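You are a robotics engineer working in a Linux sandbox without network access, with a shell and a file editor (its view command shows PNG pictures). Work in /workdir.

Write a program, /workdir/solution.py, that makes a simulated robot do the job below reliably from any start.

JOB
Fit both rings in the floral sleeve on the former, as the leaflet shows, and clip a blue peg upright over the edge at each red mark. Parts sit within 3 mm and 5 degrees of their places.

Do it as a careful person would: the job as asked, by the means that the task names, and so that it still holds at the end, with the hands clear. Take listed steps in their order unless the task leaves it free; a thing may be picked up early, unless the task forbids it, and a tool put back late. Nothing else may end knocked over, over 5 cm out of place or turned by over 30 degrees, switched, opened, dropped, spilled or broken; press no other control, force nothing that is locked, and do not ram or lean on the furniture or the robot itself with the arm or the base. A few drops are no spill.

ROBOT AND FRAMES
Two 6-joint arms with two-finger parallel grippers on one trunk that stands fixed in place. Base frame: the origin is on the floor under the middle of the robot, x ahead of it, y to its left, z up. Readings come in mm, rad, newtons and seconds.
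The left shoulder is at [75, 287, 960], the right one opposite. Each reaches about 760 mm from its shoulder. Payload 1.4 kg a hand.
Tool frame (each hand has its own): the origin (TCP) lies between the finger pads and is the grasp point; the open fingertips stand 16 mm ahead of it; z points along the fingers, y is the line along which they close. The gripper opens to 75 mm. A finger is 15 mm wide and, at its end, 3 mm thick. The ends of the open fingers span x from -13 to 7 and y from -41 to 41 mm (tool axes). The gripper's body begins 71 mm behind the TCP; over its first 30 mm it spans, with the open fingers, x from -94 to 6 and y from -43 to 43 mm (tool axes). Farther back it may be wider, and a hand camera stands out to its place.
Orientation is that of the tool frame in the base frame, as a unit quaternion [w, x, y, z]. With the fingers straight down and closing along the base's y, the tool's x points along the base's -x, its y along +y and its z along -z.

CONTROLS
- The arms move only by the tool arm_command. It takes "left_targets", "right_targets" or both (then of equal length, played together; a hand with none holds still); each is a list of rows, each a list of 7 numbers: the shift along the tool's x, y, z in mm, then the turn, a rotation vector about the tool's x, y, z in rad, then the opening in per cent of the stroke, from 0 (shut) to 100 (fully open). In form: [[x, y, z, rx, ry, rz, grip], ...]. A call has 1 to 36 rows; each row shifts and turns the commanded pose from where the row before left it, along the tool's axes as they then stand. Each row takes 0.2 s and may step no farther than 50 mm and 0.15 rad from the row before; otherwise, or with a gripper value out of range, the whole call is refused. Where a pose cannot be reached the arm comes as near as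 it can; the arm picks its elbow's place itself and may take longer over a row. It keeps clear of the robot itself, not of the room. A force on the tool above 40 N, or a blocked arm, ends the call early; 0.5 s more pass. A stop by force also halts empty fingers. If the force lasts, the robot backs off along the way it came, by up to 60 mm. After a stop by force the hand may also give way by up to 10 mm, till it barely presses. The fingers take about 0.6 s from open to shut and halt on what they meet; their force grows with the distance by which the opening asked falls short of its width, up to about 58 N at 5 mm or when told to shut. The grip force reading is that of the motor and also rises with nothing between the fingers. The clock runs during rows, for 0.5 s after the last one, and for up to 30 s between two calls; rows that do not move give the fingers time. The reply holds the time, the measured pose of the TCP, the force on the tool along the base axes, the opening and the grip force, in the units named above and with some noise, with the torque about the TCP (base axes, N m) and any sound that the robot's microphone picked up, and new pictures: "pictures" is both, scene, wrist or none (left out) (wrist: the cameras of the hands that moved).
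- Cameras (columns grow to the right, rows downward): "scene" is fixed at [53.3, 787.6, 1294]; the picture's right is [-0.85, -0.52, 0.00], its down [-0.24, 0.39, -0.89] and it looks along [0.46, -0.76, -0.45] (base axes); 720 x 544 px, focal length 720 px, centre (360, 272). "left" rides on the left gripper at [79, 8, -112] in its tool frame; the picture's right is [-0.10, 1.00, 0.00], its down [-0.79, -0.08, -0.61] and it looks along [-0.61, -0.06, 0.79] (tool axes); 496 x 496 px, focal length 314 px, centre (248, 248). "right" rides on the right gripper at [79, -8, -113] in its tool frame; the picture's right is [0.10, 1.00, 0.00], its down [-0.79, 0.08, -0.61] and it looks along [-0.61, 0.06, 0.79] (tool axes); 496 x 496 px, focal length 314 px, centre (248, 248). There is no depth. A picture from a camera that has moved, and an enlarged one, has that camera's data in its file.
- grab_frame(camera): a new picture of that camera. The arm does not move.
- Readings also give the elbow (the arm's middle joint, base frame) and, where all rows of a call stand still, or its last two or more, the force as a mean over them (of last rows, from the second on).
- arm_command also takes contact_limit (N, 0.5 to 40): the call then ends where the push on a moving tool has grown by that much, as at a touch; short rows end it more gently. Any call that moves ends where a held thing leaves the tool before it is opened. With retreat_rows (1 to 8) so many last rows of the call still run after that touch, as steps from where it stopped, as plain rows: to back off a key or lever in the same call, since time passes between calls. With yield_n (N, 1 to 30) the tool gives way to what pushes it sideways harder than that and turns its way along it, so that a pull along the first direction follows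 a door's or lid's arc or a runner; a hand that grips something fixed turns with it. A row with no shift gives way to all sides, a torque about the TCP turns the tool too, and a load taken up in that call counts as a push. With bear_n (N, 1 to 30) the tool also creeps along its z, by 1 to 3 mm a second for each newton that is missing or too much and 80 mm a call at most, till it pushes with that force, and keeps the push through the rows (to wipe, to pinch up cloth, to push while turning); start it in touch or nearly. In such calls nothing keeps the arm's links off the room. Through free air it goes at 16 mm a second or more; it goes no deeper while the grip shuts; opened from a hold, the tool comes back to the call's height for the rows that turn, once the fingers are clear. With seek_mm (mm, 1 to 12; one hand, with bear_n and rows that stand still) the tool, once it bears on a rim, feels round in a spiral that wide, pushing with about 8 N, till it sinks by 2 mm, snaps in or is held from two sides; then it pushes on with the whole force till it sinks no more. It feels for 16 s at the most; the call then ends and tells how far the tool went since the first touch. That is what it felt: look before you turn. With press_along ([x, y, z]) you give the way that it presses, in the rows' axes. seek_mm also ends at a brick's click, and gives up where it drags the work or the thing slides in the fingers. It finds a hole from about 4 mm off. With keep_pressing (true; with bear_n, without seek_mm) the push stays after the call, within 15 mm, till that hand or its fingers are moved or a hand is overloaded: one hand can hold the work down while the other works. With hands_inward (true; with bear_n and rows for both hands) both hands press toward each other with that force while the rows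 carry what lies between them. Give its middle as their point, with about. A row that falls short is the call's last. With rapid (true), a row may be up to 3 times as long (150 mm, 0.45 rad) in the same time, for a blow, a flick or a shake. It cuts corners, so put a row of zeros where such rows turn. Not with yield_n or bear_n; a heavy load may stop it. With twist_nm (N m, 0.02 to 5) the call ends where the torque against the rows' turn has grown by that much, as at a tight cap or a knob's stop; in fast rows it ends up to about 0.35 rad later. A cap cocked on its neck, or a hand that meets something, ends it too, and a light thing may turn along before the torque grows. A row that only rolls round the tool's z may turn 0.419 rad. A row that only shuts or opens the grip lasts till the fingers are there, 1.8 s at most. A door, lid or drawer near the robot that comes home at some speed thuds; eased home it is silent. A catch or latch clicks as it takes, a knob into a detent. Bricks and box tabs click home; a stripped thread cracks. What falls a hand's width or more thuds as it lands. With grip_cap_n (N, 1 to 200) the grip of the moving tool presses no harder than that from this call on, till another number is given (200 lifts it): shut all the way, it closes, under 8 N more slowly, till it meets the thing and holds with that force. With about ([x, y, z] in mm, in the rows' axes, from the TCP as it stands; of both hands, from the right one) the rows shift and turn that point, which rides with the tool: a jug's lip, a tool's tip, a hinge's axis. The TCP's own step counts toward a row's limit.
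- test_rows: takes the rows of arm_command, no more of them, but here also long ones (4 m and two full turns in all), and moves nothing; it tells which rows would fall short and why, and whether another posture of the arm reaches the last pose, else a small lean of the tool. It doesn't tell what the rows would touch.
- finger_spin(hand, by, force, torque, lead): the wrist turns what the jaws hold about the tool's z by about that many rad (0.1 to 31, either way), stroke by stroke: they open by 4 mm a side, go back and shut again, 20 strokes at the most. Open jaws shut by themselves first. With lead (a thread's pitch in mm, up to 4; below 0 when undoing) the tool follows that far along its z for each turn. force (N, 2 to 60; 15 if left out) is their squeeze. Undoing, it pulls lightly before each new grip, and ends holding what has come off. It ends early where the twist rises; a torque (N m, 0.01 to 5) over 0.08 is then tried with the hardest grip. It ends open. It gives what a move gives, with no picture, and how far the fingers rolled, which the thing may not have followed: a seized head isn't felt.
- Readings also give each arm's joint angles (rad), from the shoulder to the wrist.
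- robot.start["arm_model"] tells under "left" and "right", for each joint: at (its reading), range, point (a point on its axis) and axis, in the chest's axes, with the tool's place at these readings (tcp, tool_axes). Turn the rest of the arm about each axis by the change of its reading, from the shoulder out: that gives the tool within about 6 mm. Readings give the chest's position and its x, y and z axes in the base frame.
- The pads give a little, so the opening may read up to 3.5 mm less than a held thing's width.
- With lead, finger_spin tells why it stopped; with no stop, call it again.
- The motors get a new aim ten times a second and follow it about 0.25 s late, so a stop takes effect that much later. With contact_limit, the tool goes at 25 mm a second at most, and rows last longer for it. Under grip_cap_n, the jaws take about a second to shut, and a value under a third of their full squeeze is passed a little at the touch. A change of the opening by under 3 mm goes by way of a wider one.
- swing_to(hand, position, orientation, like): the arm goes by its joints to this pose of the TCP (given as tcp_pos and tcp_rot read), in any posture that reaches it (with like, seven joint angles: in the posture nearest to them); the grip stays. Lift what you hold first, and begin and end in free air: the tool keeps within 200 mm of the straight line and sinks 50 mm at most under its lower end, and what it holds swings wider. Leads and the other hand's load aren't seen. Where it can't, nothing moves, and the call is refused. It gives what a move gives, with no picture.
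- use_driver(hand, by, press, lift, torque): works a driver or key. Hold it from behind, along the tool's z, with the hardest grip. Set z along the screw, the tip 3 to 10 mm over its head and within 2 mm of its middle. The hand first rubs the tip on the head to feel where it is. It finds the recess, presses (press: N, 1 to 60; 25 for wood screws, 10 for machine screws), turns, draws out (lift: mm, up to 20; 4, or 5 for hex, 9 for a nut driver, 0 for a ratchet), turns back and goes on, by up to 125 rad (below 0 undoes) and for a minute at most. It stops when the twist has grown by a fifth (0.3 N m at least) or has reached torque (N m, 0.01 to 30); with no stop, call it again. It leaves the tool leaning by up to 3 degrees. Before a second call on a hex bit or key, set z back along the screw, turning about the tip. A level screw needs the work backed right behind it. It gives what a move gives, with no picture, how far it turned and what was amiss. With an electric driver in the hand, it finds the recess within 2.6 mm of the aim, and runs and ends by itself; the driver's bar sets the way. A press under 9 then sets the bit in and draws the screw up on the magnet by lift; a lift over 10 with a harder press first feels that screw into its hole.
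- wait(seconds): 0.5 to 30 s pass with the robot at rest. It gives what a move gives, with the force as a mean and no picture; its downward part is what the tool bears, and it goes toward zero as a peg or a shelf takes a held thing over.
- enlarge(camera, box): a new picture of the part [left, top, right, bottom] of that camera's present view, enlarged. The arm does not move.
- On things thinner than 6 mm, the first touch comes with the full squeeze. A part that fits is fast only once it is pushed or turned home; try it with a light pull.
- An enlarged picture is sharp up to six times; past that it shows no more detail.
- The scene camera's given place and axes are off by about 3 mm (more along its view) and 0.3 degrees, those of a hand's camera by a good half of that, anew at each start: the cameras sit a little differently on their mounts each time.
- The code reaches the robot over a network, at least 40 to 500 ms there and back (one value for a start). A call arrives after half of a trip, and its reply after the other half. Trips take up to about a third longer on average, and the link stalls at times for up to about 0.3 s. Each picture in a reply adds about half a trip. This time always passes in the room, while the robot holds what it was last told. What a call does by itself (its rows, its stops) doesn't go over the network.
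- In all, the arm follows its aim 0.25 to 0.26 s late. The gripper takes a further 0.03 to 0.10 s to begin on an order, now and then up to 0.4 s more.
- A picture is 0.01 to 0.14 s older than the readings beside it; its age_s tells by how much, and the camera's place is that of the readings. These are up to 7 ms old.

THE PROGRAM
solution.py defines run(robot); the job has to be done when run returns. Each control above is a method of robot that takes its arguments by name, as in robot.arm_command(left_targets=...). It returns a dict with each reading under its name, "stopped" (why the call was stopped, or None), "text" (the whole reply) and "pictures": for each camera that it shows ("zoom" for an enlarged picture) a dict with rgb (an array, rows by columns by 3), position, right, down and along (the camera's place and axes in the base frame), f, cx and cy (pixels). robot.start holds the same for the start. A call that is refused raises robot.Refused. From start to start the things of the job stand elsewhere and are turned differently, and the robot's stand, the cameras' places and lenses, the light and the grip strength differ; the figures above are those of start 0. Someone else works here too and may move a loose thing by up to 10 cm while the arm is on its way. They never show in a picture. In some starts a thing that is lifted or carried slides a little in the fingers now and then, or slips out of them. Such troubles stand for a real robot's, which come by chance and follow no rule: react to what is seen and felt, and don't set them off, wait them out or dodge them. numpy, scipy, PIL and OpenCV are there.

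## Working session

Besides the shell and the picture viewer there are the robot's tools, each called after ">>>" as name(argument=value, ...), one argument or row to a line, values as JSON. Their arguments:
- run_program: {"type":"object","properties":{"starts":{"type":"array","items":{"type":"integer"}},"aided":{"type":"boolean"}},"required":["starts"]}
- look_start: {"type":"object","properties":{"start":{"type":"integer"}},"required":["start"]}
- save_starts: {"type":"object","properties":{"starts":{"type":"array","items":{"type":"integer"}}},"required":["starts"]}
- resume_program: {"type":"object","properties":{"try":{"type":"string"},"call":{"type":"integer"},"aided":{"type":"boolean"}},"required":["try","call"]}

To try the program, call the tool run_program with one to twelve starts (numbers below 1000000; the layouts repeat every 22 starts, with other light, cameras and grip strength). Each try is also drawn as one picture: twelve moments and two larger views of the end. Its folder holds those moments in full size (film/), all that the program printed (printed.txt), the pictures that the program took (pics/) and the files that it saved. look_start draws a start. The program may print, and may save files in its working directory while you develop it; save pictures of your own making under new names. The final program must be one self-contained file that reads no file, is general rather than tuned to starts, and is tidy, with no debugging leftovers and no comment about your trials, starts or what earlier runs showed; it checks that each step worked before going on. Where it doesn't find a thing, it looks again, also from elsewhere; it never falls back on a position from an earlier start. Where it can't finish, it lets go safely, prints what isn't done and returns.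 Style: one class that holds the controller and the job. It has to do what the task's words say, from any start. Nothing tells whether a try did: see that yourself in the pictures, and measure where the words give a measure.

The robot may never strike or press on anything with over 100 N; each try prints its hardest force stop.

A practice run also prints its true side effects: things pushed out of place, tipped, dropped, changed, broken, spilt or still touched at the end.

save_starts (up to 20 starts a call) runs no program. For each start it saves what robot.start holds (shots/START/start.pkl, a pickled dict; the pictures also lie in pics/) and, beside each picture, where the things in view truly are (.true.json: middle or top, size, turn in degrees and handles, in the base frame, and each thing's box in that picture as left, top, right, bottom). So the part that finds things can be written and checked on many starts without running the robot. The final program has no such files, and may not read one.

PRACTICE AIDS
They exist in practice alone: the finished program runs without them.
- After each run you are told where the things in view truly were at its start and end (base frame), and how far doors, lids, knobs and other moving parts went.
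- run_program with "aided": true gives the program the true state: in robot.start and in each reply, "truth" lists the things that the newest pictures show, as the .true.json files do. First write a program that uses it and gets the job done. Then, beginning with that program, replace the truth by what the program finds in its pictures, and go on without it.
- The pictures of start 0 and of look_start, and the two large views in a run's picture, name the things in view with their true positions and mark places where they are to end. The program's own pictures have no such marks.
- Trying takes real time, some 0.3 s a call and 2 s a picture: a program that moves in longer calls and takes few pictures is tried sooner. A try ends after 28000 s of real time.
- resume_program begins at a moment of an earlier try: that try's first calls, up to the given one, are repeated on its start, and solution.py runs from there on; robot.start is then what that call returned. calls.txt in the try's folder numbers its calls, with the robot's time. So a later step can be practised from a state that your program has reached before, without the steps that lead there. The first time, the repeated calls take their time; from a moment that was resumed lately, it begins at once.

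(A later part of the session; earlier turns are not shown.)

```bash
cd /workdir && ls runs/024_start0 | head -20; cat runs/024_start0/log.txt | cut -c1-200 | head -150
```

```text
L001_r.jpg
L002_r.jpg
L003_r.jpg
L004_r.jpg
L005_r.jpg
L006_r.jpg
L007_r.jpg
L008_r.jpg
L009_r.jpg
L010_l.jpg
L011_r.jpg
L012_l.jpg
L013_l.jpg
L014_l.jpg
L015_l.jpg
L016_l.jpg
L017_r.jpg
L018_l.jpg
L019_r.jpg
L020_r.jpg
[0 t0] VARIANT 4.85 1
[0 t0] ##### survey
[2 t2] mount left [  78.96    7.15 -112.05] [  80.05    8.04 -112.13] 0.84
[4 t4] mount right [  80.2    -9.27 -113.53] [  78.73   -5.77 -111.61] 0.8
[4 t4]   L1r sc0.73 [-634.8  -39.3 -752.3][-3.   4.2  1.7] board:585/0.93 former:111/0.99 spoked:375/1.00
[4 t4]   L2r sc0.73 [-634.7  -39.3 -752.3][-3.   4.2  1.7] board:586/0.93 former:110/0.98 spoked:375/1.00
[4 t4]   L3r sc0.73 [-634.8  -39.2 -752.3][-3.   4.2  1.7] board:586/0.93 former:110/0.99 spoked:375/1.00
[4 t4]   L4r sc0.41 [-342.9  119.9 -773.6][  -7.1    5.5 -178.9] board:393/0.56 former:156/0.23 spoked:259/0.19
[6 t9] mount right [  80.38   -9.25 -113.96] [  80.2    -9.27 -113.53] 0.76
[6 t9]   L5r sc0.71 [-634.4  -37.2 -751.9][-2.6  4.7  1.5] board:629/0.92 former:107/1.00 plain:61/0.90 spoked:375/1.00
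[6 t9]   L6r sc0.71 [-634.4  -37.2 -751.9][-2.6  4.7  1.5] board:626/0.92 former:106/1.00 plain:61/0.90 spoked:375/1.00
[6 t9]   L7r sc0.71 [-634.4  -37.2 -752. ][-2.6  4.7  1.5] board:627/0.92 former:105/1.00 plain:61/0.90 spoked:375/1.00
[6 t9]   L8r sc0.37 [-335.6  191.6 -773.2][  -7.5    5.4 -179.5] board:386/0.45 former:36/0.33 spoked:341/0.13
[8 t15] mount right [  80.32   -9.24 -114.  ] [  80.38   -9.25 -113.96] 0.81
[8 t15]   L9r sc0.70 [-635.4  -33.8 -751.7][-1.9  5.1  1.5] board:402/0.94 former:289/0.96 spoked:155/1.00
[10 t18]   L10l sc0.73 [  4.2 -10.8  -7.9][-3.1  2.3  1.1] board:607/0.90 former:655/0.95 spoked:379/0.99
[10 t18] === saved before_fit_plain_ring
[10 t18] ##### fit_plain_ring
[12 t24]   L11r sc0.75 [  2.9 -10.1   2.2][-0.7 -0.6 -0.1] board:348/0.89 former:691/0.97 plain:237/0.93 sleeve:250/0.95
[14 t28]   L12l sc0.78 [ 2.1 -1.9  1.2][-0.5 -0.9  0.3] board:263/0.97 former:686/0.98 plain:135/1.00 spoked:84/0.99 sleeve:340/0.98
[16 t32]   L13l sc0.79 [ 2.1 -2.  -0.6][-0.1 -0.6  0.2] board:306/0.94 former:388/0.96 plain:288/1.00 sleeve:272/0.97
[16 t32] placed plain [-104.7   344.96   -8.  ] 0.0 288 1.0
[16 t32] plan plain [34. 58.] 6 34.0
[18 t36]   L14l sc0.77 [ 1.9 -0.9  0.6][ 0.1  0.1 -0. ] board:182/0.94 former:92/0.93 plain:169/0.99 sleeve:134/0.97
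[20 t39]   L15l sc0.76 [ 0.2 -0.4  0.6][-0.   0.  -0.1] board:183/0.95 former:81/0.96 plain:182/0.91 sleeve:108/0.98
[20 t39]    settled 0 [-0.9 -0.5  1.8] [ 0.1 -0.4  0.3]
[21 t41]    settled 0 [-0.8 -0.5  0.1] [ 0.1 -0.5  0.3]
[22 t42] grip 2.0 58.4
[25 t47]   L16l sc0.72 [ 1.2  0.1 -1.6][ 0.7  0.3 -0.1] board:330/0.85 former:370/0.90 spoked:378/0.98
[25 t47]   L16l sc0.75 [-0.6  1.4  1.5][ 0.8 -0.5  1.1] load:152/0.93
[26 t47]   L17r sc0.77 [-0.5  0.  -0.1][-0.  -0.1  0. ] board:261/0.95 former:630/0.98 sleeve:173/0.87
[26 t47]   L17r sc0.69 [ 1.7 -2.3 -1.1][-0.4 -0.6 -1.8] load:192/0.95
[28 t52]   L18l sc0.73 [ 0.3  1.3 -0.4][0.1 0.  0. ] board:255/0.89 former:251/0.94 spoked:176/0.95
[28 t52]   L18l sc0.74 [-0.4 -0.1  0.1][-0.1  0.2  0. ] load:118/0.92
[29 t52]   L19r sc0.75 [-0.  -0.  -0.2][0. 0. 0.] board:97/0.98 former:423/0.94 sleeve:6/1.00
[29 t52]   L19r sc0.81 [ 0.5 -1.1 -0.5][ 0.1  0.2 -0.2] load:140/0.99
[29 t52] lower [ -1.45  -1.32 -11.44] [ 0.21 -0.7  -0.18]
[34 t60]    settled 5 [ -5.7   4.3 -12. ] [1.3 2.4 1.3]
[35 t60]   L20r sc0.75 [-0.2  0.  -0. ][0. 0. 0.] board:97/0.97 former:415/0.95 sleeve:8/1.00
[35 t60]   L20r sc0.83 [0.2 1.2 0.6][-0.   0.2  0.1] load:143/1.00
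[35 t60] lower [ -5.74   2.76 -12.61] [1.3  2.2  1.16]
[40 t68]    settled 5 [ -3.9   2.7 -10.7] [0.6 1.1 0.2]
[41 t68]   L21r sc0.75 [-0.2  0.2  0. ][0. 0. 0.] board:94/0.97 former:406/0.94 sleeve:9/1.00
[41 t68]   L21r sc0.82 [0.6 0.7 0.9][-0.1  0.   0.1] load:140/1.00
[41 t68] lower [ -4.11   1.36 -11.54] [0.69 1.14 0.16]
[46 t75]    settled 5 [ -5.7   3.8 -11.5] [1.1 2.1 1.8]
[47 t75]   L22l sc0.72 [0.8 0.6 0.5][-0.  -0.2  0.2] board:234/0.90 former:242/0.88 spoked:179/0.97
[47 t75]   L22l sc0.77 [-0.3  0.4 -0.7][-0.3 -0.1 -0. ] load:118/0.96
[48 t75]   L23r sc0.76 [-0.2  0.  -0. ][0.  0.  0.1] board:94/0.98 former:414/0.95 sleeve:8/1.00
[48 t75]   L23r sc0.81 [ 0.4 -0.7 -0.2][ 0.2  0.1 -0. ] load:145/0.99
[48 t75] lower [ -6.49   3.27 -11.29] [1.18 2.28 1.6 ]
[53 t83]    settled 5 [ 2.9 -0.8  3. ] [-0.3 -0.6  0. ]
[54 t83]   L24r sc0.74 [-0.2  0.  -0. ][0.  0.  0.1] board:93/0.97 former:390/0.92 sleeve:28/1.00
[54 t83]   L24r sc0.81 [-0.7 -0.8 -0.3][ 0.2  0.1 -0.1] load:136/1.00
[54 t83] lower [ 3.6  -0.02  3.31] [-0.48 -0.75  0.08]
[59 t89]    settled 5 [ 2.3 -1.1  2.7] [-0.4 -0.8 -0.9]
[60 t89]   L25r sc0.74 [-0.2  0.1 -0.1][0.  0.1 0.1] board:93/0.98 former:384/0.90 sleeve:27/1.00
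[60 t89]   L25r sc0.83 [-0.1  0.   0.2][ 0.1 -0.   0. ] load:135/1.00
[60 t89] lower [ 2.48 -1.18  2.57] [-0.47 -0.73 -0.93]
[65 t96]    settled 5 [ 2.3 -0.7  2.4] [-0.4 -0.7 -0.6]
[66 t96]   L26l sc0.70 [-0.5  0.2 -0.4][ 0.  -0.1 -0.1] board:234/0.91 former:229/0.90 spoked:116/0.97
[66 t96]   L26l sc0.73 [0.1 0.4 0. ][-0.7 -0.3 -0. ] load:122/0.93
[67 t96]   L27r sc0.74 [0.  0.2 0. ][ 0.1 -0.   0. ] board:93/0.98 former:385/0.91 sleeve:31/1.00
[67 t96]   L27r sc0.82 [ 0.1 -0.1 -0. ][ 0.4  0.2 -0. ] load:136/1.00
[67 t96] lower [ 2.48 -0.94  2.73] [-0.09 -0.64 -0.58]
[72 t103]    settled 5 [ 1.5 -0.9  2.1] [-0.2 -0.5 -0.3]
[72 t103] TROUBLE the plain ring does not line up
[76 t107]   L28r sc0.76 [ 0.5 -0.6 -0.1][-0.  -0.1 -0. ] board:303/0.88 former:531/0.96
[76 t107]   L28r sc0.79 [-0.5  0.1 -0.6][0.1 0.2 0. ] load:146/0.99
[79 t111]   L29l sc0.71 [ 0.9  2.2 -1.4][0.1 0.1 0.5] board:309/0.83 former:368/0.90 spoked:378/0.98
[79 t111]   L29l sc0.75 [-1.   2.8  1.3][ 0.3 -0.1  2.2] load:152/0.91
[80 t111]   L30r sc0.76 [0.  0.1 0. ][ 0. -0. -0.] board:263/0.91 former:637/0.96 sleeve:142/0.89
[80 t111]   L30r sc0.68 [ 1.7 -2.1 -0.9][-0.4 -0.4 -1.8] load:184/0.96
[82 t115]   L31l sc0.72 [-0.6 -0.6  0.1][-0.  -0.  -0.1] board:231/0.92 former:253/0.92 spoked:187/0.97
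[82 t115]   L31l sc0.75 [-0.5 -0.  -0.1][-0.1  0.1  0.1] load:117/0.93
[83 t115]   L32r sc0.76 [-0.1  0.   0. ][-0.  -0.   0.1] board:92/0.97 former:410/0.95 sleeve:6/1.00
[83 t115]   L32r sc0.81 [ 0.3 -0.6 -0.2][ 0.2  0.3 -0.1] load:138/1.00
[83 t115] lower [ -4.15  -0.81 -12.46] [ 0.25  0.1  -0.34]
[88 t123]    settled 5 [ -5.8   2.  -12.3] [0.7 1.6 0.1]
[89 t123]   L33r sc0.75 [-0.1 -0.1  0.2][ 0. -0.  0.] board:90/0.97 former:404/0.95 sleeve:9/1.00
[89 t123]   L33r sc0.82 [0.5 1.3 0.6][-0.1  0.2  0.1] load:138/0.99
[89 t123] lower [ -6.37   0.75 -12.81] [ 0.8   1.41 -0.03]
[94 t131]    settled 5 [ -5.5   1.6 -12.1] [ 0.6  1.4 -0.2]
[95 t131]   L34r sc0.76 [-0.1 -0.1  0. ][0.  0.  0.1] board:90/0.94 former:399/0.95 sleeve:9/1.00
[95 t131]   L34r sc0.82 [0.2 0.3 0.5][ 0.2 -0.1  0. ] load:137/1.00
[95 t131] lower [ -5.71   1.18 -12.62] [ 0.37  1.53 -0.18]
[100 t138]    settled 5 [ 1.9 -0.5  1.9] [-0.3 -0.3  0.2]
[101 t138]   L35l sc0.67 [ 0.2  0.9 -0.2][ 0.1 -0.   0.1] board:232/0.91 former:218/0.89 spoked:109/0.95
[101 t138]   L35l sc0.74 [-0.4  0.1 -0.4][-0.5 -0.3 -0. ] load:121/0.93
[102 t138]   L36r sc0.75 [-0.1  0.1 -0. ][ 0.  -0.   0.1] board:89/0.98 former:381/0.94 sleeve:29/1.00
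[102 t138]   L36r sc0.81 [ 0.4 -0.9 -0.4][ 0.3  0.2 -0. ] load:136/0.99
[102 t138] lower [ 1.58 -0.56  2.86] [-0.25 -0.15  0.17]
[107 t145]    settled 5 [ 2.4 -1.6  2.6] [-0.2 -0.6 -0.4]
[108 t145]   L37r sc0.74 [-0.   0.1 -0.1][-0.  -0.   0.1] board:90/0.99 former:381/0.91 sleeve:29/0.97
[108 t145]   L37r sc0.83 [-0.3 -0.4 -0.1][ 0.1  0.1 -0. ] load:133/1.00
[108 t145] lower [ 2.72 -1.17  2.76] [-0.4  -0.74 -0.37]
[113 t151]    settled 5 [ 2.8 -1.1  2. ] [-0.5 -1.  -1.2]
[114 t151]   L38r sc0.73 [-0.2  0.2 -0.1][-0.  -0.   0.1] board:89/0.98 former:371/0.88 sleeve:28/0.96
[114 t151]   L38r sc0.83 [-1.   0.5 -0.4][0.  0.2 0. ] load:131/1.00
[114 t151] lower [ 3.88 -1.6   2.34] [-0.54 -1.18 -1.21]
[119 t158]    settled 5 [ 3.4 -1.6  2.3] [-0.6 -1.3 -1. ]
[120 t158]   L39l sc0.68 [-0.5  0.1 -0.7][0.1 0.1 0.1] board:232/0.88 former:230/0.94 spoked:117/0.98
[120 t158]   L39l sc0.72 [0.4 0.4 0.4][-0.6 -0.3  0. ] load:120/0.93
[121 t158]   L40r sc0.73 [-0.2  0.2 -0.1][-0.1 -0.1  0. ] board:88/0.97 former:371/0.88 sleeve:28/1.00
[121 t158]   L40r sc0.83 [ 0.2 -0.5 -0.2][ 0.4  0.1 -0. ] load:132/1.00
[121 t158] lower [ 3.4  -1.71  2.76] [-0.36 -1.09 -1.09]
[126 t165]    settled 5 [0.9 1.2 0.8] [-0.2 -0.4 -1. ]
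[126 t165] TROUBLE the plain ring does not line up
[130 t169]   L41r sc0.74 [ 0.4 -0.3 -0.1][-0.1 -0.  -0. ] board:311/0.85 former:523/0.97
[130 t169]   L41r sc0.73 [-0.  -0.8 -0. ][ 0.1 -0.1 -0.1] load:146/0.90
[133 t173]   L42l sc0.68 [-0.7 -0.1 -1.6][ 0.1  0.2 -0. ] board:319/0.79 former:364/0.89 spoked:377/0.98
[133 t173]   L42l sc0.74 [-1.3  3.3  1.1][0.3 0.2 2.6] load:153/0.92
[134 t173]   L43r sc0.75 [-0.   0.   0.2][-0. -0. -0.] board:258/0.91 former:632/0.95 sleeve:151/0.87
[134 t173]   L43r sc0.66 [ 1.2 -1.9 -0.9][-0.4 -0.4 -1.4] load:177/0.90
[136 t177]   L44l sc0.69 [-0.1  0.3 -0.2][0.  0.  0.1] board:225/0.91 former:250/0.94 spoked:187/0.96
[136 t177]   L44l sc0.75 [-0.2 -0.2  0.3][0.  0.1 0. ] load:121/0.92
[137 t177]   L45r sc0.76 [-0.1  0.  -0.2][0. 0. 0.] board:91/0.97 former:395/0.95
[137 t177]   L45r sc0.81 [ 0.6 -1.3 -0.5][ 0.2  0.2 -0.2] load:137/0.99
[137 t177] lower [ -4.36   1.92 -12.18] [ 0.14  0.25 -0.39]
[142 t186]    settled 5 [-3.   2.2 -4.4] [0.6 1.7 1.6]
[143 t186]   L46r sc0.74 [ 0.1  0.2 -0.2][-0.   0.1  0. ] board:90/0.99 former:388/0.91 sleeve:17/1.00
[143 t186]   L46r sc0.82 [-0.9 -0.3 -0.4][-0.   0.2 -0. ] load:139/1.00
[143 t186] lower [-2.09  2.42 -3.98] [0.57 1.54 1.66]
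[146 t190]    settled 3 [ 0.2 -0.1  0.5] [-0.  -0.1 -0.1]
[147 t190]   L47r sc0.73 [-0.   0.3 -0.1][-0.  -0.   0.1] board:89/0.99 former:372/0.88 sleeve:25/1.00
[147 t190]   L47r sc0.82 [-0.7 -0.6 -0.4][ 0.1  0.1 -0.1] load:135/1.00
[147 t190] lower [0.86 0.55 0.96] [-0.16 -0.21 -0.09]
[150 t195]   L48r sc0.75 [-0.4  0.3 -0.5][ 0. -0. -0.] board:98/1.00 former:636/0.92 sleeve:56/0.93 plain:217/0.99
[150 t195] placed plain [-0.21 -0.51  0.94] 0.07 217 0.99
[150 t195] === saved before_fit_sleeve
[150 t195] ##### fit_sleeve
[152 t200]   L49l sc0.77 [-0.5 -0.2  0.4][-0.  -0.1 -0.1] board:250/0.98 former:713/0.96 spoked:69/0.97 sleeve:321/0.96 plain:218/0.96
[152 t200] placed sleeve [ -1.03 191.05 -22.  ] 0.0 321 0.96
[152 t200] plan sleeve [40. 72.] 6 40.0
[154 t204]   L50l sc0.76 [ 0.1 -0.5 -0.3][-0.   0.1 -0.2] board:44/0.84 former:565/0.97 spoked:19/1.00 sleeve:150/0.95 plain:105/0.95
[156 t206]   L51l sc0.73 [-0.3  0.6  0.3][0.1 0.  0.1] board:58/0.88 former:576/0.93 spoked:3/1.00 sleeve:158/0.93 plain:129/0.94
[159 t210]    settled 3 [ 0.3 -0.7 -4.6] [ 0.2 -0.2  0.2]
[161 t213]    settled 1 [-0.4 -0.4 -0.3] [-0.2 -0.5 -0. ]
[162 t214] grip 0.6 58.8
[165 t218]   L52l sc0.75 [ 0.1 -0.1  0.1][-0.   0.1 -0. ] board:214/0.87 spoked:288/0.98
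[165 t218]   L52l sc0.76 [1.3 2.1 2.8][ 0.9 -0.8  0.2] load:121/0.94
[166 t218]   L53r sc0.77 [-0.1  0.3 -0. ][ 0. -0.  0.] board:289/0.90 former:575/0.96 plain:218/0.97
[166 t218]   L53r sc0.78 [ 0.7 -1.7  0.3][-0.2 -0.4 -1. ] load:192/0.97
[168 t223]   L54l sc0.69 [ 0.7  0.1 -0.3][ 0.  -0.1  0. ] board:246/0.82 former:168/0.96 spoked:306/0.98 plain:3/1.00
[168 t223]   L54l sc0.75 [ 0.2  0.1 -0.2][0.2 0.  0. ] load:121/0.95
[169 t223]   L55r sc0.74 [-0.   0.5 -0.1][ 0. -0.  0.] board:90/0.98 former:318/0.86 plain:121/0.98
[169 t223]   L55r sc0.77 [-0.4 -1.5 -0.2][-0.3  0.  -0.2] load:233/0.97
[169 t223] lower [-1.29 -1.22 -5.27] [-0.09 -0.41 -0.54]
[174 t231]    settled 5 [ 1.5 -1.4  3.6] [-0.3 -0.6 -0.1]
[175 t231]   L56r sc0.76 [-0.1  0.1 -0.1][ 0. -0.  0.] board:85/0.98 former:299/0.96 plain:62/0.79
```

```bash
cd /workdir && grep -H -E "SLID|LOST|FOUND|STOP|TROUBLE" runs/024_start*/log.txt | cut -c1-180 | sed 's/runs.024_//; s/.log.txt//' | awk '{print}' | grep -v SLID; for d in runs/024_start*; do echo $d $(grep -c SLID $d/log.txt); done
```

```text
start0:[72 t103] TROUBLE the plain ring does not line up
start0:[126 t165] TROUBLE the plain ring does not line up
start0:[193 t250] TROUBLE the sleeve is not in its place
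start0:[221 t289] TROUBLE the sleeve is not in its place
start0:[286 t384] TROUBLE the spoked ring is not in its place
start0:[287 t388] STOP time_s: 387.7
start1:[60 t74] TROUBLE the sleeve is not in its place
start1:[95 t110] TROUBLE the sleeve is not in its place
start11:[65 t82] TROUBLE the spoked ring cannot be brought to the former
start11:[69 t86] TROUBLE the spoked ring cannot be brought to the former
start11:[73 t90] TROUBLE the spoked ring cannot be brought to the former
start11:[77 t95] TROUBLE the spoked ring cannot be brought to the former
start13:[10 t15] FOUND sleeve [ 76.   196.14   0.  ] 0.0
start13:[75 t90] TROUBLE the sleeve is not in its place
start13:[83 t102] TROUBLE the sleeve has moved
start16:[12 t24] FOUND sleeve [ 95.02 191.28   0.  ] 0.0
start16:[287 t465] TROUBLE the fingers missed the peg
start16:[294 t474] TROUBLE the fingers missed the peg
start16:[303 t486] TROUBLE the fingers missed the peg
start16:[312 t497] TROUBLE the fingers missed the peg
start17:[78 t104] TROUBLE the sleeve is not in its place
start2:[475 t678] TROUBLE the peg is not seen in the fingers
start2:[490 t697] TROUBLE the peg is not seen in the fingers
start2:[507 t717] TROUBLE the peg is not seen in the fingers
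start2:[523 t736] TROUBLE the peg is not seen in the fingers
start3:[61 t74] TROUBLE the sleeve is not in its place
start3:[101 t114] TROUBLE the sleeve is not in its place
start3:[105 t120] FOUND sleeve [ 3.19 -1.67 25.12] 2.35
start3:[227 t272] TROUBLE a peg does not line up
start3:[248 t291] TROUBLE the spoked ring has left its seat
start3:[253 t296] TROUBLE a peg is not in its place
start3:[258 t301] TROUBLE a peg is not in its place
start4:[14 t27] TROUBLE the sleeve has moved
start4:[18 t34] FOUND sleeve [ 17.27 242.15   0.  ] 0.0
start4:[294 t492] TROUBLE a peg does not line up
runs/024_start0 1
runs/024_start1 8
runs/024_start11 0
runs/024_start13 12
runs/024_start14 7
runs/024_start16 0
runs/024_start17 0
runs/024_start2 8
runs/024_start3 7
runs/024_start4 32
runs/024_start8 1
runs/024_start9 5
```

```bash
cd /workdir && python3 -c "
import numpy as np
np.set_printoptions(precision=1,suppress=True,linewidth=220)
d=np.loadtxt('runs/024_start0/sends.txt')
prev=None
for r in d:
    if r[1]==0 and 25<=r[0]<=75:
        print(int(r[0]),int(r[2]),'aim-q',(r[4:10]-r[10:16])*1000,'dq',(r[10:16]-prev)*1000 if prev is not None else '', 'F',r[16:19],r[19:22].round(2), 'q',r[10:16].round(2) if int(r[0])%10==0 else '')
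    if r[1]==0: prev=r[10:16]
"; sed -n 150,300p runs/024_start0/log.txt | cut -c1-170
```

```text
27 5 aim-q [  1.5  11.7  20.7 -17.2   5.9  -2. ] dq [   6.9   95.7  244.3 -274.6   18.9    0.2] F [ 1.7 -1.2  1.4] [-0.  -0.1  0. ] q 
30 2 aim-q [  6.8  15.8  16.4 -19.5  16.2   6.8] dq [  3.4 -15.8  41.6 -46.9   1.7   4.8] F [-1.3  1.7  4.7] [-0.2 -0.4  0. ] q [ 0.5  1.1  0.9  0.7  1.3 -0.5]
31 2 aim-q [ 2.6 17.1 15.8 -5.   4.  -2.9] dq [ -1.6 -14.1  38.3 -39.7  -3.4 -24. ] F [-3.4  1.8  1.3] [-0.  -0.1  0. ] q 
32 2 aim-q [ 4.6 39.8 -0.8  9.6 10.3  7.8] dq [  3.6   7.3 -19.2  19.7   8.7  16.9] F [-0.4  1.1  5.3] [-0.2 -0.3  0.1] q 
33 2 aim-q [ 2.8 39.9 13.6 -3.2  8.1  2.6] dq [-0.2  3.  -5.4  6.6 -0.2  2.7] F [-4.7  2.   4.1] [-0.1 -0.3  0. ] q 
34 2 aim-q [-4.3 31.4  4.3 20.6  0.4 -6.6] dq [ -5.8 -19.4  48.7 -54.1 -11.1 -23.3] F [0.9 0.2 5.1] [-0.1 -0.3  0. ] q 
36 2 aim-q [ 4.8 41.7 14.6 -6.  12.3  7.9] dq [  7.6  23.1 -55.7  60.1  13.   19.4] F [-3.9  2.5  5.8] [-0.2 -0.3  0. ] q 
37 2 aim-q [ 0.4 29.  24.8 -2.8  4.5 -5.3] dq [ -6.9 -11.1  30.1 -38.7 -10.6 -14.7] F [ 1.1 -0.3  5.5] [-0.2 -0.4  0.1] q 
38 2 aim-q [ 6.2 45.8 18.6  2.6 23.2  9.8] dq [  5.6  12.1 -26.1  27.9   1.4  13.1] F [-6.4  3.3  5.4] [-0.2 -0.5  0. ] q 
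39 2 aim-q [ 0.3 36.2 16.3 13.6 15.4 -1.6] dq [ -3.  -16.2  38.5 -41.8   1.7 -12.5] F [-1.   0.9  7.5] [-0.2 -0.4  0. ] q 
40 2 aim-q [ 4.3 49.9  9.9 13.9 16.6 10.4] dq [  5.1  12.1 -30.   32.8   8.5  13.7] F [-2.8  2.5  5.9] [-0.2 -0.3  0. ] q [ 0.5  1.1  0.9  0.6  1.3 -0.5]
42 2 aim-q [ 5.1 53.3 15.5  9.8 15.6  9.1] dq [ 0.8  1.1 -1.5 -0.3  2.4  1.5] F [-3.7  2.3  8.3] [-0.3 -0.7  0.1] q 
43 2 aim-q [ 5.1 51.1 20.4  5.5 16.3  7.9] dq [-0.1  2.1 -4.2  5.8 -1.9  0.6] F [-7.1  4.2  5.5] [-0.2 -0.5  0. ] q 
44 2 aim-q [-1.7 35.6 22.7 16.1  2.1 -5.8] dq [ -4.8 -15.6  37.4 -40.7  -5.6 -21.1] F [-1.3  0.7  6.2] [-0.2 -0.4  0. ] q 
45 2 aim-q [ 5.3 50.2 16.9 10.3 12.1 12.1] dq [  6.3  16.5 -40.5  45.6  12.3  18.2] F [-5.6  3.6  5.9] [-0.2 -0.4  0. ] q 
46 2 aim-q [-1.1 33.2 28.1 13.   8.   4. ] dq [ -9.4 -13.2  35.5 -39.7 -20.9 -28.4] F [-0.9  1.4  7.2] [-0.2 -0.6  0.1] q 
49 2 aim-q [ 2.5 35.6  3.7 28.8 16.1 11.9] dq [ 12.4  27.8 -23.2  28.8  17.5  29.4] F [-3.6  3.   4.8] [-0.2 -0.4  0.1] q 
50 1 aim-q [-2.9 21.2 -1.  18.3 15.8 11.1] dq [-5.1 -1.6 -0.2 14.1  0.5  4. ] F [-2.6  0.6  2.3] [ 0.  -0.1 -0. ] q [ 0.5  1.1  0.9  0.6  1.3 -0.5]
51 1 aim-q [-5.3 17.1 10.5 -6.7  7.2 -2.5] dq [ 0.6  2.9 -7.1  6.9  1.  -2.2] F [-2.9  2.   3.2] [-0.2 -0.4  0.1] q 
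52 1 aim-q [-2.2 20.5 -1.3 -1.6 15.9 12.6] dq [-0.7 -1.4  3.5 -4.7 -0.2  2.2] F [-0.8  1.4  4.9] [-0.2 -0.5  0.1] q 
53 1 aim-q [-4.2 19.4  1.4 -4.  11.8  2.1] dq [-0.1  0.1  0.1  0.  -0.9 -2.2] F [-2.3 -0.2  2.7] [-0.1 -0.4  0.1] q 
55 1 aim-q [-7.  19.5 -1.4 -9.4 16.2 14. ] dq [-0.3  0.  -0.1 -0.1  1.   4. ] F [-3.4  0.6  2.6] [-0.1 -0.5  0. ] q 
56 1 aim-q [ -8.1  19.7  -2.8 -11.7  15.2  12. ] dq [ 0.2 -0.2 -0.2 -0.1  0.2  2.6] F [-2.1 -0.6  3. ] [ 0.  -0.4  0. ] q 
57 1 aim-q [ -9.1  18.3   0.1 -18.8  14.6   6.6] dq [-0.2  1.3 -3.3  4.2  0.   0.3] F [-2.8 -0.3  1.3] [ 0.  -0.2 -0. ] q 
58 1 aim-q [ -8.2  18.2  -0.5 -17.9  12.3   2.4] dq [-1.1  1.  -4.7 -2.3  6.8 12.2] F [-0.3 -0.5  1.6] [ 0.1 -0.2 -0.1] q 
59 1 aim-q [ -6.7  17.6  -0.9 -16.3   4.5  -5.2] dq [ 0.5  1.2 -0.1 -1.6 -0.6 -2.8] F [-2.9  1.5  3.5] [-0.2 -0.5  0.1] q 
61 1 aim-q [ -8.4  19.3  -5.9 -16.1   2.9  -3.2] dq [-0.6 -0.8  0.7  0.1 -0.9 -2.1] F [-3.6  1.   2.8] [-0.1 -0.4  0.1] q 
62 1 aim-q [ -9.   18.1  -2.4 -21.2   0.5  -7.2] dq [ 0.   0.6 -1.2  1.2  0.1  1.4] F [-4.6  0.6  1.6] [-0.1 -0.4  0. ] q 
63 1 aim-q [ -7.8  19.3  -7.1 -21.3   7.   -0.4] dq [-1.2 -0.8  1.2 -1.  -6.5 -6.3] F [-3.2  0.5  1.4] [-0.  -0.2  0.1] q 
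64 1 aim-q [ -8.1  17.9  -4.  -24.9   9.    1.4] dq [ 0.7  0.9 -1.2  1.   5.2  1.6] F [-5.   1.   2.7] [-0.1 -0.3  0. ] q 
65 1 aim-q [ -8.1  18.7  -9.4 -24.2   6.6   7.4] dq [-0.2 -0.2  0.4 -1.3 -2.3  1.3] F [-2.9  1.   1.2] [ 0.  -0.3  0. ] q 
68 1 aim-q [ -7.   18.3 -13.  -17.7   8.4  -3.4] dq [ -1.2   0.3   0.2  -0.   -2.  -10.3] F [-3.8  1.2  1.5] [-0.  -0.3  0. ] q 
69 1 aim-q [ -3.3  18.6 -16.  -16.9  13.1   3. ] dq [ 0.1 -0.1 -0.1 -0.  -0.   0. ] F [-2.9  0.6  0.9] [-0.1 -0.3  0. ] q 
70 1 aim-q [ -4.2  18.7 -16.9 -18.9  10.8   1.7] dq [ 0.8 -0.2 -0.6  1.4  2.3 -0.1] F [-2.7  0.5  1. ] [-0.1 -0.2  0. ] q [ 0.5  1.1  0.9  0.6  1.3 -0.5]
71 1 aim-q [ -5.2  16.6 -12.4 -25.5   7.3   0.3] dq [-0.3  2.  -5.   3.8 -1.9  0.1] F [-1.8  1.2  2.2] [-0.1 -0.3  0.1] q 
72 1 aim-q [ -2.4  17.9 -16.8 -25.3  14.8   8.8] dq [ 0.4  0.1 -0.  -0.3  1.7  3. ] F [-2.6  0.2  2.4] [-0.1 -0.4  0. ] q 
73 2 aim-q [ -3.9 -11.1 -29.3   6.2   9.3   2.2] dq [ -1.4  -8.6 -26.4  43.8   0.3   0.2] F [ 1.5 -1.3 -1.3] [-0.  0. -0.] q 
74 2 aim-q [ -1.5 -14.  -14.4   2.9   8.7   0.6] dq [ -0.3  -8.5 -96.6 103.4   1.5  -0.2] F [ 0.6 -1.2 -0.9] [-0.  0.  0.] q 
[175 t231]   L56r sc0.76 [-0.1  0.1 -0.1][ 0. -0.  0.] board:85/0.98 former:299/0.96 plain:62/0.79
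[175 t231]   L56r sc0.75 [-0.7 -0.8  0.3][-0.  0. -0.] load:244/0.95
[175 t231] lower [ 2.16 -0.6   3.31] [-0.24 -0.63 -0.05]
[180 t237]    settled 5 [ 0.6 -0.1  5.2] [-0.2 -0.3  0.1]
[181 t237]   L57r sc0.76 [-0.2 -0.  -0. ][ 0. -0.  0.] board:86/0.99 former:306/0.95 plain:55/0.85
[181 t237]   L57r sc0.79 [-0.5 -0.3 -0.3][-0.2  0.4 -0. ] load:242/0.97
[181 t237] lower [1.07 0.17 5.46] [ 0.   -0.7   0.16]
[185 t243]    settled 4 [ 0.7 -0.5 -0.1] [-0.3 -0.6 -0.2]
[186 t243]   L58l sc0.69 [-0.   0.2 -0.6][ 0.1  0.  -0. ] board:245/0.81 former:178/0.94 spoked:299/0.99
[186 t243]   L58l sc0.73 [ 0.9  0.8 -0.1][ 0.2 -0.1  0. ] load:120/0.95
[187 t243]   L59r sc0.74 [ 0.1  0.1 -0.2][-0.  -0.1 -0. ] board:87/0.98 former:329/0.91 plain:98/0.96
[187 t243]   L59r sc0.77 [-0.3 -0.4 -0.1][-0.  -0.2  0.5] load:241/0.98
[187 t243] lower [ 0.27 -1.31  0.51] [-0.55 -0.38 -0.21]
[189 t246]   L60r sc0.73 [-0.1 -0.  -0.3][-0. -0.  0.] board:73/0.97 former:313/0.94 plain:96/0.76
[189 t246]   L60r sc0.78 [-0.5 -0.7  0. ][-0.2  0.2 -0.1] load:242/0.98
[192 t250]   L61r sc0.76 [-0.1 -0.1 -0.4][ 0. -0. -0.] board:83/0.99 former:311/0.94 plain:85/0.82 sleeve:258/0.97
[192 t250] placed sleeve [ 6.23 -2.19  2.68] 1.97 258 0.97
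[193 t250]   L62r sc0.76 [-0.1 -0.  -0.3][ 0. -0. -0.] board:83/1.00 former:312/0.95 plain:86/0.81 sleeve:258/0.97
[193 t250] placed sleeve [ 6.24 -2.18  2.65] 1.98 258 0.97
[193 t250] TROUBLE the sleeve is not in its place
[197 t258]   L63l sc0.75 [ 0.1 -1.2 -0.6][ 0.3 -0.   0. ] board:401/0.93 former:370/0.94 spoked:381/1.00 plain:109/1.00 sleeve:287/0.93
[197 t258] placed sleeve [ 6.38 -1.41  2.77] 2.1 287 0.93
[197 t258] plan sleeve [40. 72.] 6 44.23
[199 t262]   L64l sc0.77 [-0.4  0.1 -0.1][ 0.1 -0.1  0. ] board:182/0.92 former:156/0.88 spoked:380/0.98 plain:12/1.00 sleeve:118/0.95
[201 t264]   L65l sc0.76 [-0.4 -0.7 -1.1][0.1 0.1 0. ] board:197/0.90 former:155/0.84 spoked:380/0.98 sleeve:127/0.94
[202 t266]    settled 1 [ 1.4 -0.2 -3.7] [ 0.2 -0.  -0.1]
[205 t270]    settled 2 [ 1.7 -0.   0.6] [-0.2  0.   0.3]
[206 t271] grip 0.4 55.5
[209 t275]   L66l sc0.73 [-0.2  0.1 -0.4][0.1 0.2 0. ] board:156/0.81 spoked:213/0.99
[209 t275]   L66l sc0.75 [0.5 1.4 0.5][ 0.7 -0.1  0. ] load:116/0.91
[210 t275]   L67r sc0.77 [ 0. -0. -0.][ 0. -0. -0.] board:292/0.90 former:576/0.96 plain:217/0.95
[210 t275]   L67r sc0.74 [ 1.2 -3.  -0. ][-0.1 -0.3 -1.9] load:167/0.94
[212 t280]   L68l sc0.71 [ 0.1  0.3 -2. ][ 0.  -0.1  0. ] board:220/0.87 former:115/0.90 spoked:306/0.98
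[212 t280]   L68l sc0.73 [ 0.2  0.2 -0.2][0.2 0.  0. ] load:117/0.92
[213 t280]   L69r sc0.76 [ 0.   0.2 -0.1][-0. -0.  0.] board:90/0.99 former:320/0.93 plain:122/0.96
[213 t280]   L69r sc0.76 [-0.4 -1.5 -0.1][-0.3 -0.1 -0.2] load:238/0.95
[213 t280] lower [-0.69 -0.99 -6.03] [ 0.08 -0.21 -0.33]
[214 t283]    settled 1 [-0.5 -0.7  0.4] [-0.   0.   0.1]
[215 t283]   L70r sc0.78 [-0.1  0.1 -0.1][ 0.  -0.1  0. ] board:85/0.99 former:326/0.94 plain:97/0.99
[215 t283]   L70r sc0.77 [-0.3  0.2 -0.1][-0.   0.1  0. ] load:245/0.96
[215 t283] lower [-0.27 -0.91  0.58] [-0.01 -0.02  0.06]
[217 t286]   L71r sc0.71 [-0.1 -0.  -0.2][ 0. -0.  0.] board:73/1.00 former:299/0.95 plain:92/0.60
[217 t286]   L71r sc0.75 [-0.3 -0.3  0.6][-0.3  0.3  0. ] load:246/0.94
[220 t289]   L72r sc0.74 [-0.2  0.  -0.2][ 0.  -0.1  0. ] board:81/1.00 former:291/0.95 plain:78/0.65 sleeve:244/0.98
[220 t289] placed sleeve [3.62 0.38 2.56] 1.83 244 0.98
[221 t289]   L73r sc0.74 [-0.2  0.1 -0.2][ 0. -0.  0.] board:81/1.00 former:291/0.93 plain:82/0.62 sleeve:244/0.98
[221 t289] placed sleeve [3.64 0.39 2.51] 1.85 244 0.98
[221 t289] TROUBLE the sleeve is not in its place
[225 t297]   L74l sc0.74 [-0.5 -0.3  0.8][ 0.  -0.1 -0. ] board:410/0.93 former:313/0.96 spoked:381/0.99 plain:80/0.96 sleeve:284/0.92
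[225 t297] placed sleeve [3.71 1.31 2.49] 1.82 284 0.92
[225 t297] plan sleeve [40. 72.] 6 42.51
[227 t300]   L75l sc0.76 [-0.3  0.5  0.2][0.1 0.1 0.2] board:203/0.92 former:223/0.88 spoked:380/0.98 plain:20/1.00 sleeve:127/0.95
[229 t303]   L76l sc0.77 [ 0.1 -0.2  0.3][-0.  -0.1  0. ] board:203/0.91 former:205/0.93 spoked:377/0.98 sleeve:128/0.97
[229 t303]    settled 0 [-0.2 -1.3  0.6] [0.  0.  0.3]
[231 t306]    settled 1 [ 0.4 -1.   1.1] [0.2 0.2 0.1]
[232 t308] grip 0.2 55.4
[235 t311]   L77l sc0.76 [0.1 0.3 0.4][-0.1  0.1 -0.1] board:179/0.87 spoked:248/0.99
[235 t311]   L77l sc0.77 [-0.5  2.9  1.1][ 0.5 -0.1  1.5] load:120/0.95
[236 t311]   L78r sc0.77 [-0.1 -0.1 -0.1][ 0.  0. -0.] board:291/0.90 former:589/0.95 plain:216/0.96
[236 t311]   L78r sc0.75 [ 0.9 -2.   0.8][-0.3 -0.4 -1.1] load:209/0.96
[238 t316]   L79l sc0.69 [ 0.2  0.6 -1.4][0.2 0.  0. ] board:238/0.82 former:151/0.95 spoked:302/0.99
[238 t316]   L79l sc0.75 [-0.   0.2 -0.8][0.4 0.1 0. ] load:122/0.95
[239 t316]   L80r sc0.76 [-0.1  0.2 -0.1][-0.  0.  0.] board:90/0.98 former:310/0.89 plain:118/0.96
[239 t316]   L80r sc0.75 [-0.5 -1.3 -0.2][-0.4 -0.1  0.2] load:238/0.95
[239 t316] lower [ 2.29 -1.84 -4.13] [-0.18 -0.78 -0.24]
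[242 t321]    settled 3 [-0.6 -0.1  0.7] [ 0.  -0.2 -0.1]
[243 t321]   L81r sc0.75 [-0.1  0.1 -0.2][ 0. -0.  0.] board:85/0.96 former:319/0.94 plain:90/0.91
[243 t321]   L81r sc0.74 [ 0.  -1.1  0.7][-0.   0.1 -0.3] load:241/0.95
[243 t321] lower [-0.64  1.04  0.01] [ 0.04 -0.25 -0.04]
[245 t324]   L82r sc0.73 [-0.1  0.3 -0.1][-0. -0.  0.] board:73/1.00 former:299/0.94 plain:66/0.76
[245 t324]   L82r sc0.79 [-0.7  0.   0.6][-0.5  0.4 -0. ] load:236/0.97
[248 t328]   L83r sc0.76 [-0.1  0.2 -0.1][-0. -0.  0.] board:79/0.99 former:310/0.95 plain:61/0.93 sleeve:258/0.97
[248 t328] placed sleeve [ 0.82 -1.39  0.87] 0.61 258 0.97
[248 t328] === saved before_fit_spoked_ring
[248 t328] ##### fit_spoked_ring
[250 t332]   L84l sc0.71 [-0.8  0.2 -0.1][-0.1  0.   0.1] board:389/0.91 former:390/0.90 spoked:381/0.99 sleeve:322/0.98
[252 t336]   L85r sc0.76 [ 1.7 -2.   1.1][ 0.2  0.1 -0. ] board:357/0.96 former:360/0.91 spoked:377/0.99 sleeve:242/0.98
[252 t336] hold 46 4.9
[254 t341]   L86r sc0.73 [ 3.5  4.8 -3.9][ 0.4  0.9 -0.5] board:197/0.96 former:72/1.00 spoked:301/0.86 sleeve:66/0.95
[256 t343]   L87r sc0.70 [ 0.   1.1 -0. ][-0.1  0.1  0. ] board:212/0.89 former:71/0.96 spoked:362/0.83 sleeve:55/0.98
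[257 t345]    settled 1 [1.1 0.8 1.7] [-0.1  0.4 -0.3]
[258 t347]    settled 0 [ 0.9  0.6 -0.1] [-0.1  0.3 -0.3]
[259 t349] grip 37.7 58.1
[262 t353]   L88r sc0.25 [-1.   0.2 -0.7][-0.4 -0.3  0.3] board:15/0.20 former:262/0.45 sleeve:143/0.24
[262 t353]   L88r sc0.64 [ 0.8  0.5 -0.1][ 1.5 -3.3 -0.2] load:308/0.83
[263 t353]   L89l sc0.65 [ 0.3  0.3 -0. ][0.  0.  0.1] board:48/1.00 former:304/0.87 sleeve:244/0.80
[263 t353] SLID
[263 t353]   L89l sc0.63 [-13.3  -7.5 -15.6][-1.8  1.7 -0. ] load:293/0.82
[263 t353] lower [  7.27   4.92 -10.14] [ 1.28  0.1  -0.07]
[268 t363]    settled 5 [4.3 1.8 0. ] [ 0.5 -1.   0. ]
[269 t363]   L90l sc0.67 [-0.1  0.4  0.2][ 0.1  0.  -0. ] board:48/0.98 former:264/0.84 sleeve:227/0.83
[269 t363]   L90l sc0.69 [ 0.5 -1.9  7.8][ 1.  -1.5 -0.3] load:257/0.89
[269 t363] lower [ 3.63  3.65 -7.84] [ 0.56 -1.15  0.21]
[271 t367]    settled 2 [-0.5 -0.2 -0.9] [ 0.  -0.1 -0. ]
[272 t367]   L91l sc0.70 [-0.2  0.4 -0. ][ 0. -0. -0.] board:48/0.96 former:258/0.85 sleeve:217/0.92
[272 t367]   L91l sc0.65 [4.4 4.2 2.9][ 0.1 -0.2  0.3] load:259/0.86
[272 t367] lower [-4.99 -4.31 -3.8 ] [-0.58  0.98 -0.33]
[276 t373]    settled 4 [-0.5 -0.6  1.5] [-0.2  0.2  0. ]
[277 t373]   L92r sc0.67 [-2.8 -2.1 -0.3][-0.1  0.2  0.1] board:8/1.00 former:188/0.85 sleeve:164/0.90
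[277 t373]   L92r sc0.46 [6.8 3.8 3.6][ 0.7 -0.4 -0.5] load:308/0.70
[278 t373]   L93l sc0.70 [-0.1  0.5 -0. ][ 0. -0. -0.] board:48/0.96 former:263/0.87 sleeve:223/0.90
[278 t373]   L93l sc0.67 [-0.4 -0.2 -0.1][-0.4  0.1  0.1] load:256/0.86
[278 t373] lower [-4.26 -2.06 -1.66] [-0.84  1.24  0.28]
[279 t378]    settled 1 [ 0.4 -0.3  0.7] [-0.3  0.2 -0.2]
[280 t378]   L94l sc0.70 [-0.1  0.4 -0. ][-0. -0. -0.] board:48/0.96 former:264/0.88 sleeve:219/0.90
[280 t378]   L94l sc0.72 [-0.1  0.2  0.3][ 0.  -0.1 -0.1] load:258/0.89
[280 t378] lower [ 0.41 -0.47  0.39] [-0.26  0.21 -0.15]
[282 t380]   L95l sc0.71 [-0.2  0.4 -0. ][-0. -0. -0.] board:48/0.96 former:245/0.87 sleeve:216/0.92
[282 t380]   L95l sc0.72 [1.2 1.3 1.1][-0.   0.1  0.1] load:248/0.91
[285 t384]   L96l sc0.66 [-0.1  0.3 -0.1][-0. -0.  0.] board:48/0.96 former:282/0.88 sleeve:246/0.85 spoked:354/0.80
[285 t384] placed spoked [1.19 1.58 2.  ] 1.95 354 0.8
[286 t384]   L97l sc0.67 [-0.1  0.3 -0.1][-0. -0.  0.] board:48/0.96 former:282/0.87 sleeve:246/0.87 spoked:354/0.79
[286 t384] placed spoked [1.25 1.53 1.91] 1.91 354 0.79
[286 t384] TROUBLE the spoked ring is not in its place
[287 t388] STOP time_s: 387.7
left_tcp_pos: [469.4, 134.6, 1072.9]
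left_tcp_rot: [0.29, 0.296, 0.908, -0.055]
left_contact_force: [-0.2, -0.7, -0.1]
left_ft_torque: [0.05, 0.03, -0.02]
left_grip_width: 12.3
left_finger_force: 0.0
left_joint angles: [0.38, 0.328, 0.0, 1.134, 1.084, 1.499, -0.229]
left_elbow: [156.1, 260.7, 1211.9]
right_tcp_pos: [620.0, 36.5, 918.5]
right_tcp_rot: [0.375, -0.232, 0.887, 0.137]
right_contact_force: [-2.9, -1.8, -0.8]
right_ft_torque: [0.01, -0.04, 0.03]
right_grip_width: 51.8
right_finger_force: 0.1
right_joint angles: [0.524, 1.134, 0.0, 0.506, 0.681, 1.51, 0.038]
right_elbow: [284.1, -167.3, 1074.6]
right joints allow a turn about the tool's z of: [1.92, -2.094]
chest position: [0.1, 0.2, 959.9]
chest axes: [[1.0, 0.0, 0.0], [0.0, 1.0, 0.0], [0.0, 0.0, 1.0]]
stops so far: 1, the hardest at 40 N
stopped in row 2 (right hand): the force on the tool passed its limit at 40 N (the readings are from after the stop); the commanded pose is now the measured one
```

```bash
cd /workdir && cat mm.py; python3 mm.py 024_start0 3 1 18 19 20 22 24 46
```

```text
import sys,glob
from PIL import Image,ImageDraw
# usage: mm.py run cols scale numbers...   -> /tmp/m.png
run,cols,sc=sys.argv[1],int(sys.argv[2]),float(sys.argv[3])
fs=[glob.glob(f'/workdir/runs/{run}/L{int(n):03d}_*.jpg')[0] for n in sys.argv[4:]]
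ims=[Image.open(f).convert('RGB') for f in fs]
ims=[i.resize((int(i.width*sc),int(i.height*sc)),Image.LANCZOS) for i in ims]
w=max(i.width for i in ims);h=max(i.height for i in ims)
m=Image.new('RGB',(w*cols,h*((len(ims)+cols-1)//cols)))
for k,i in enumerate(ims):
    ImageDraw.Draw(i).text((3,3),fs[k][-10:-4],fill=(255,255,0)); m.paste(i,((k%cols)*w,(k//cols)*h))
m.save('/tmp/m.png')
```

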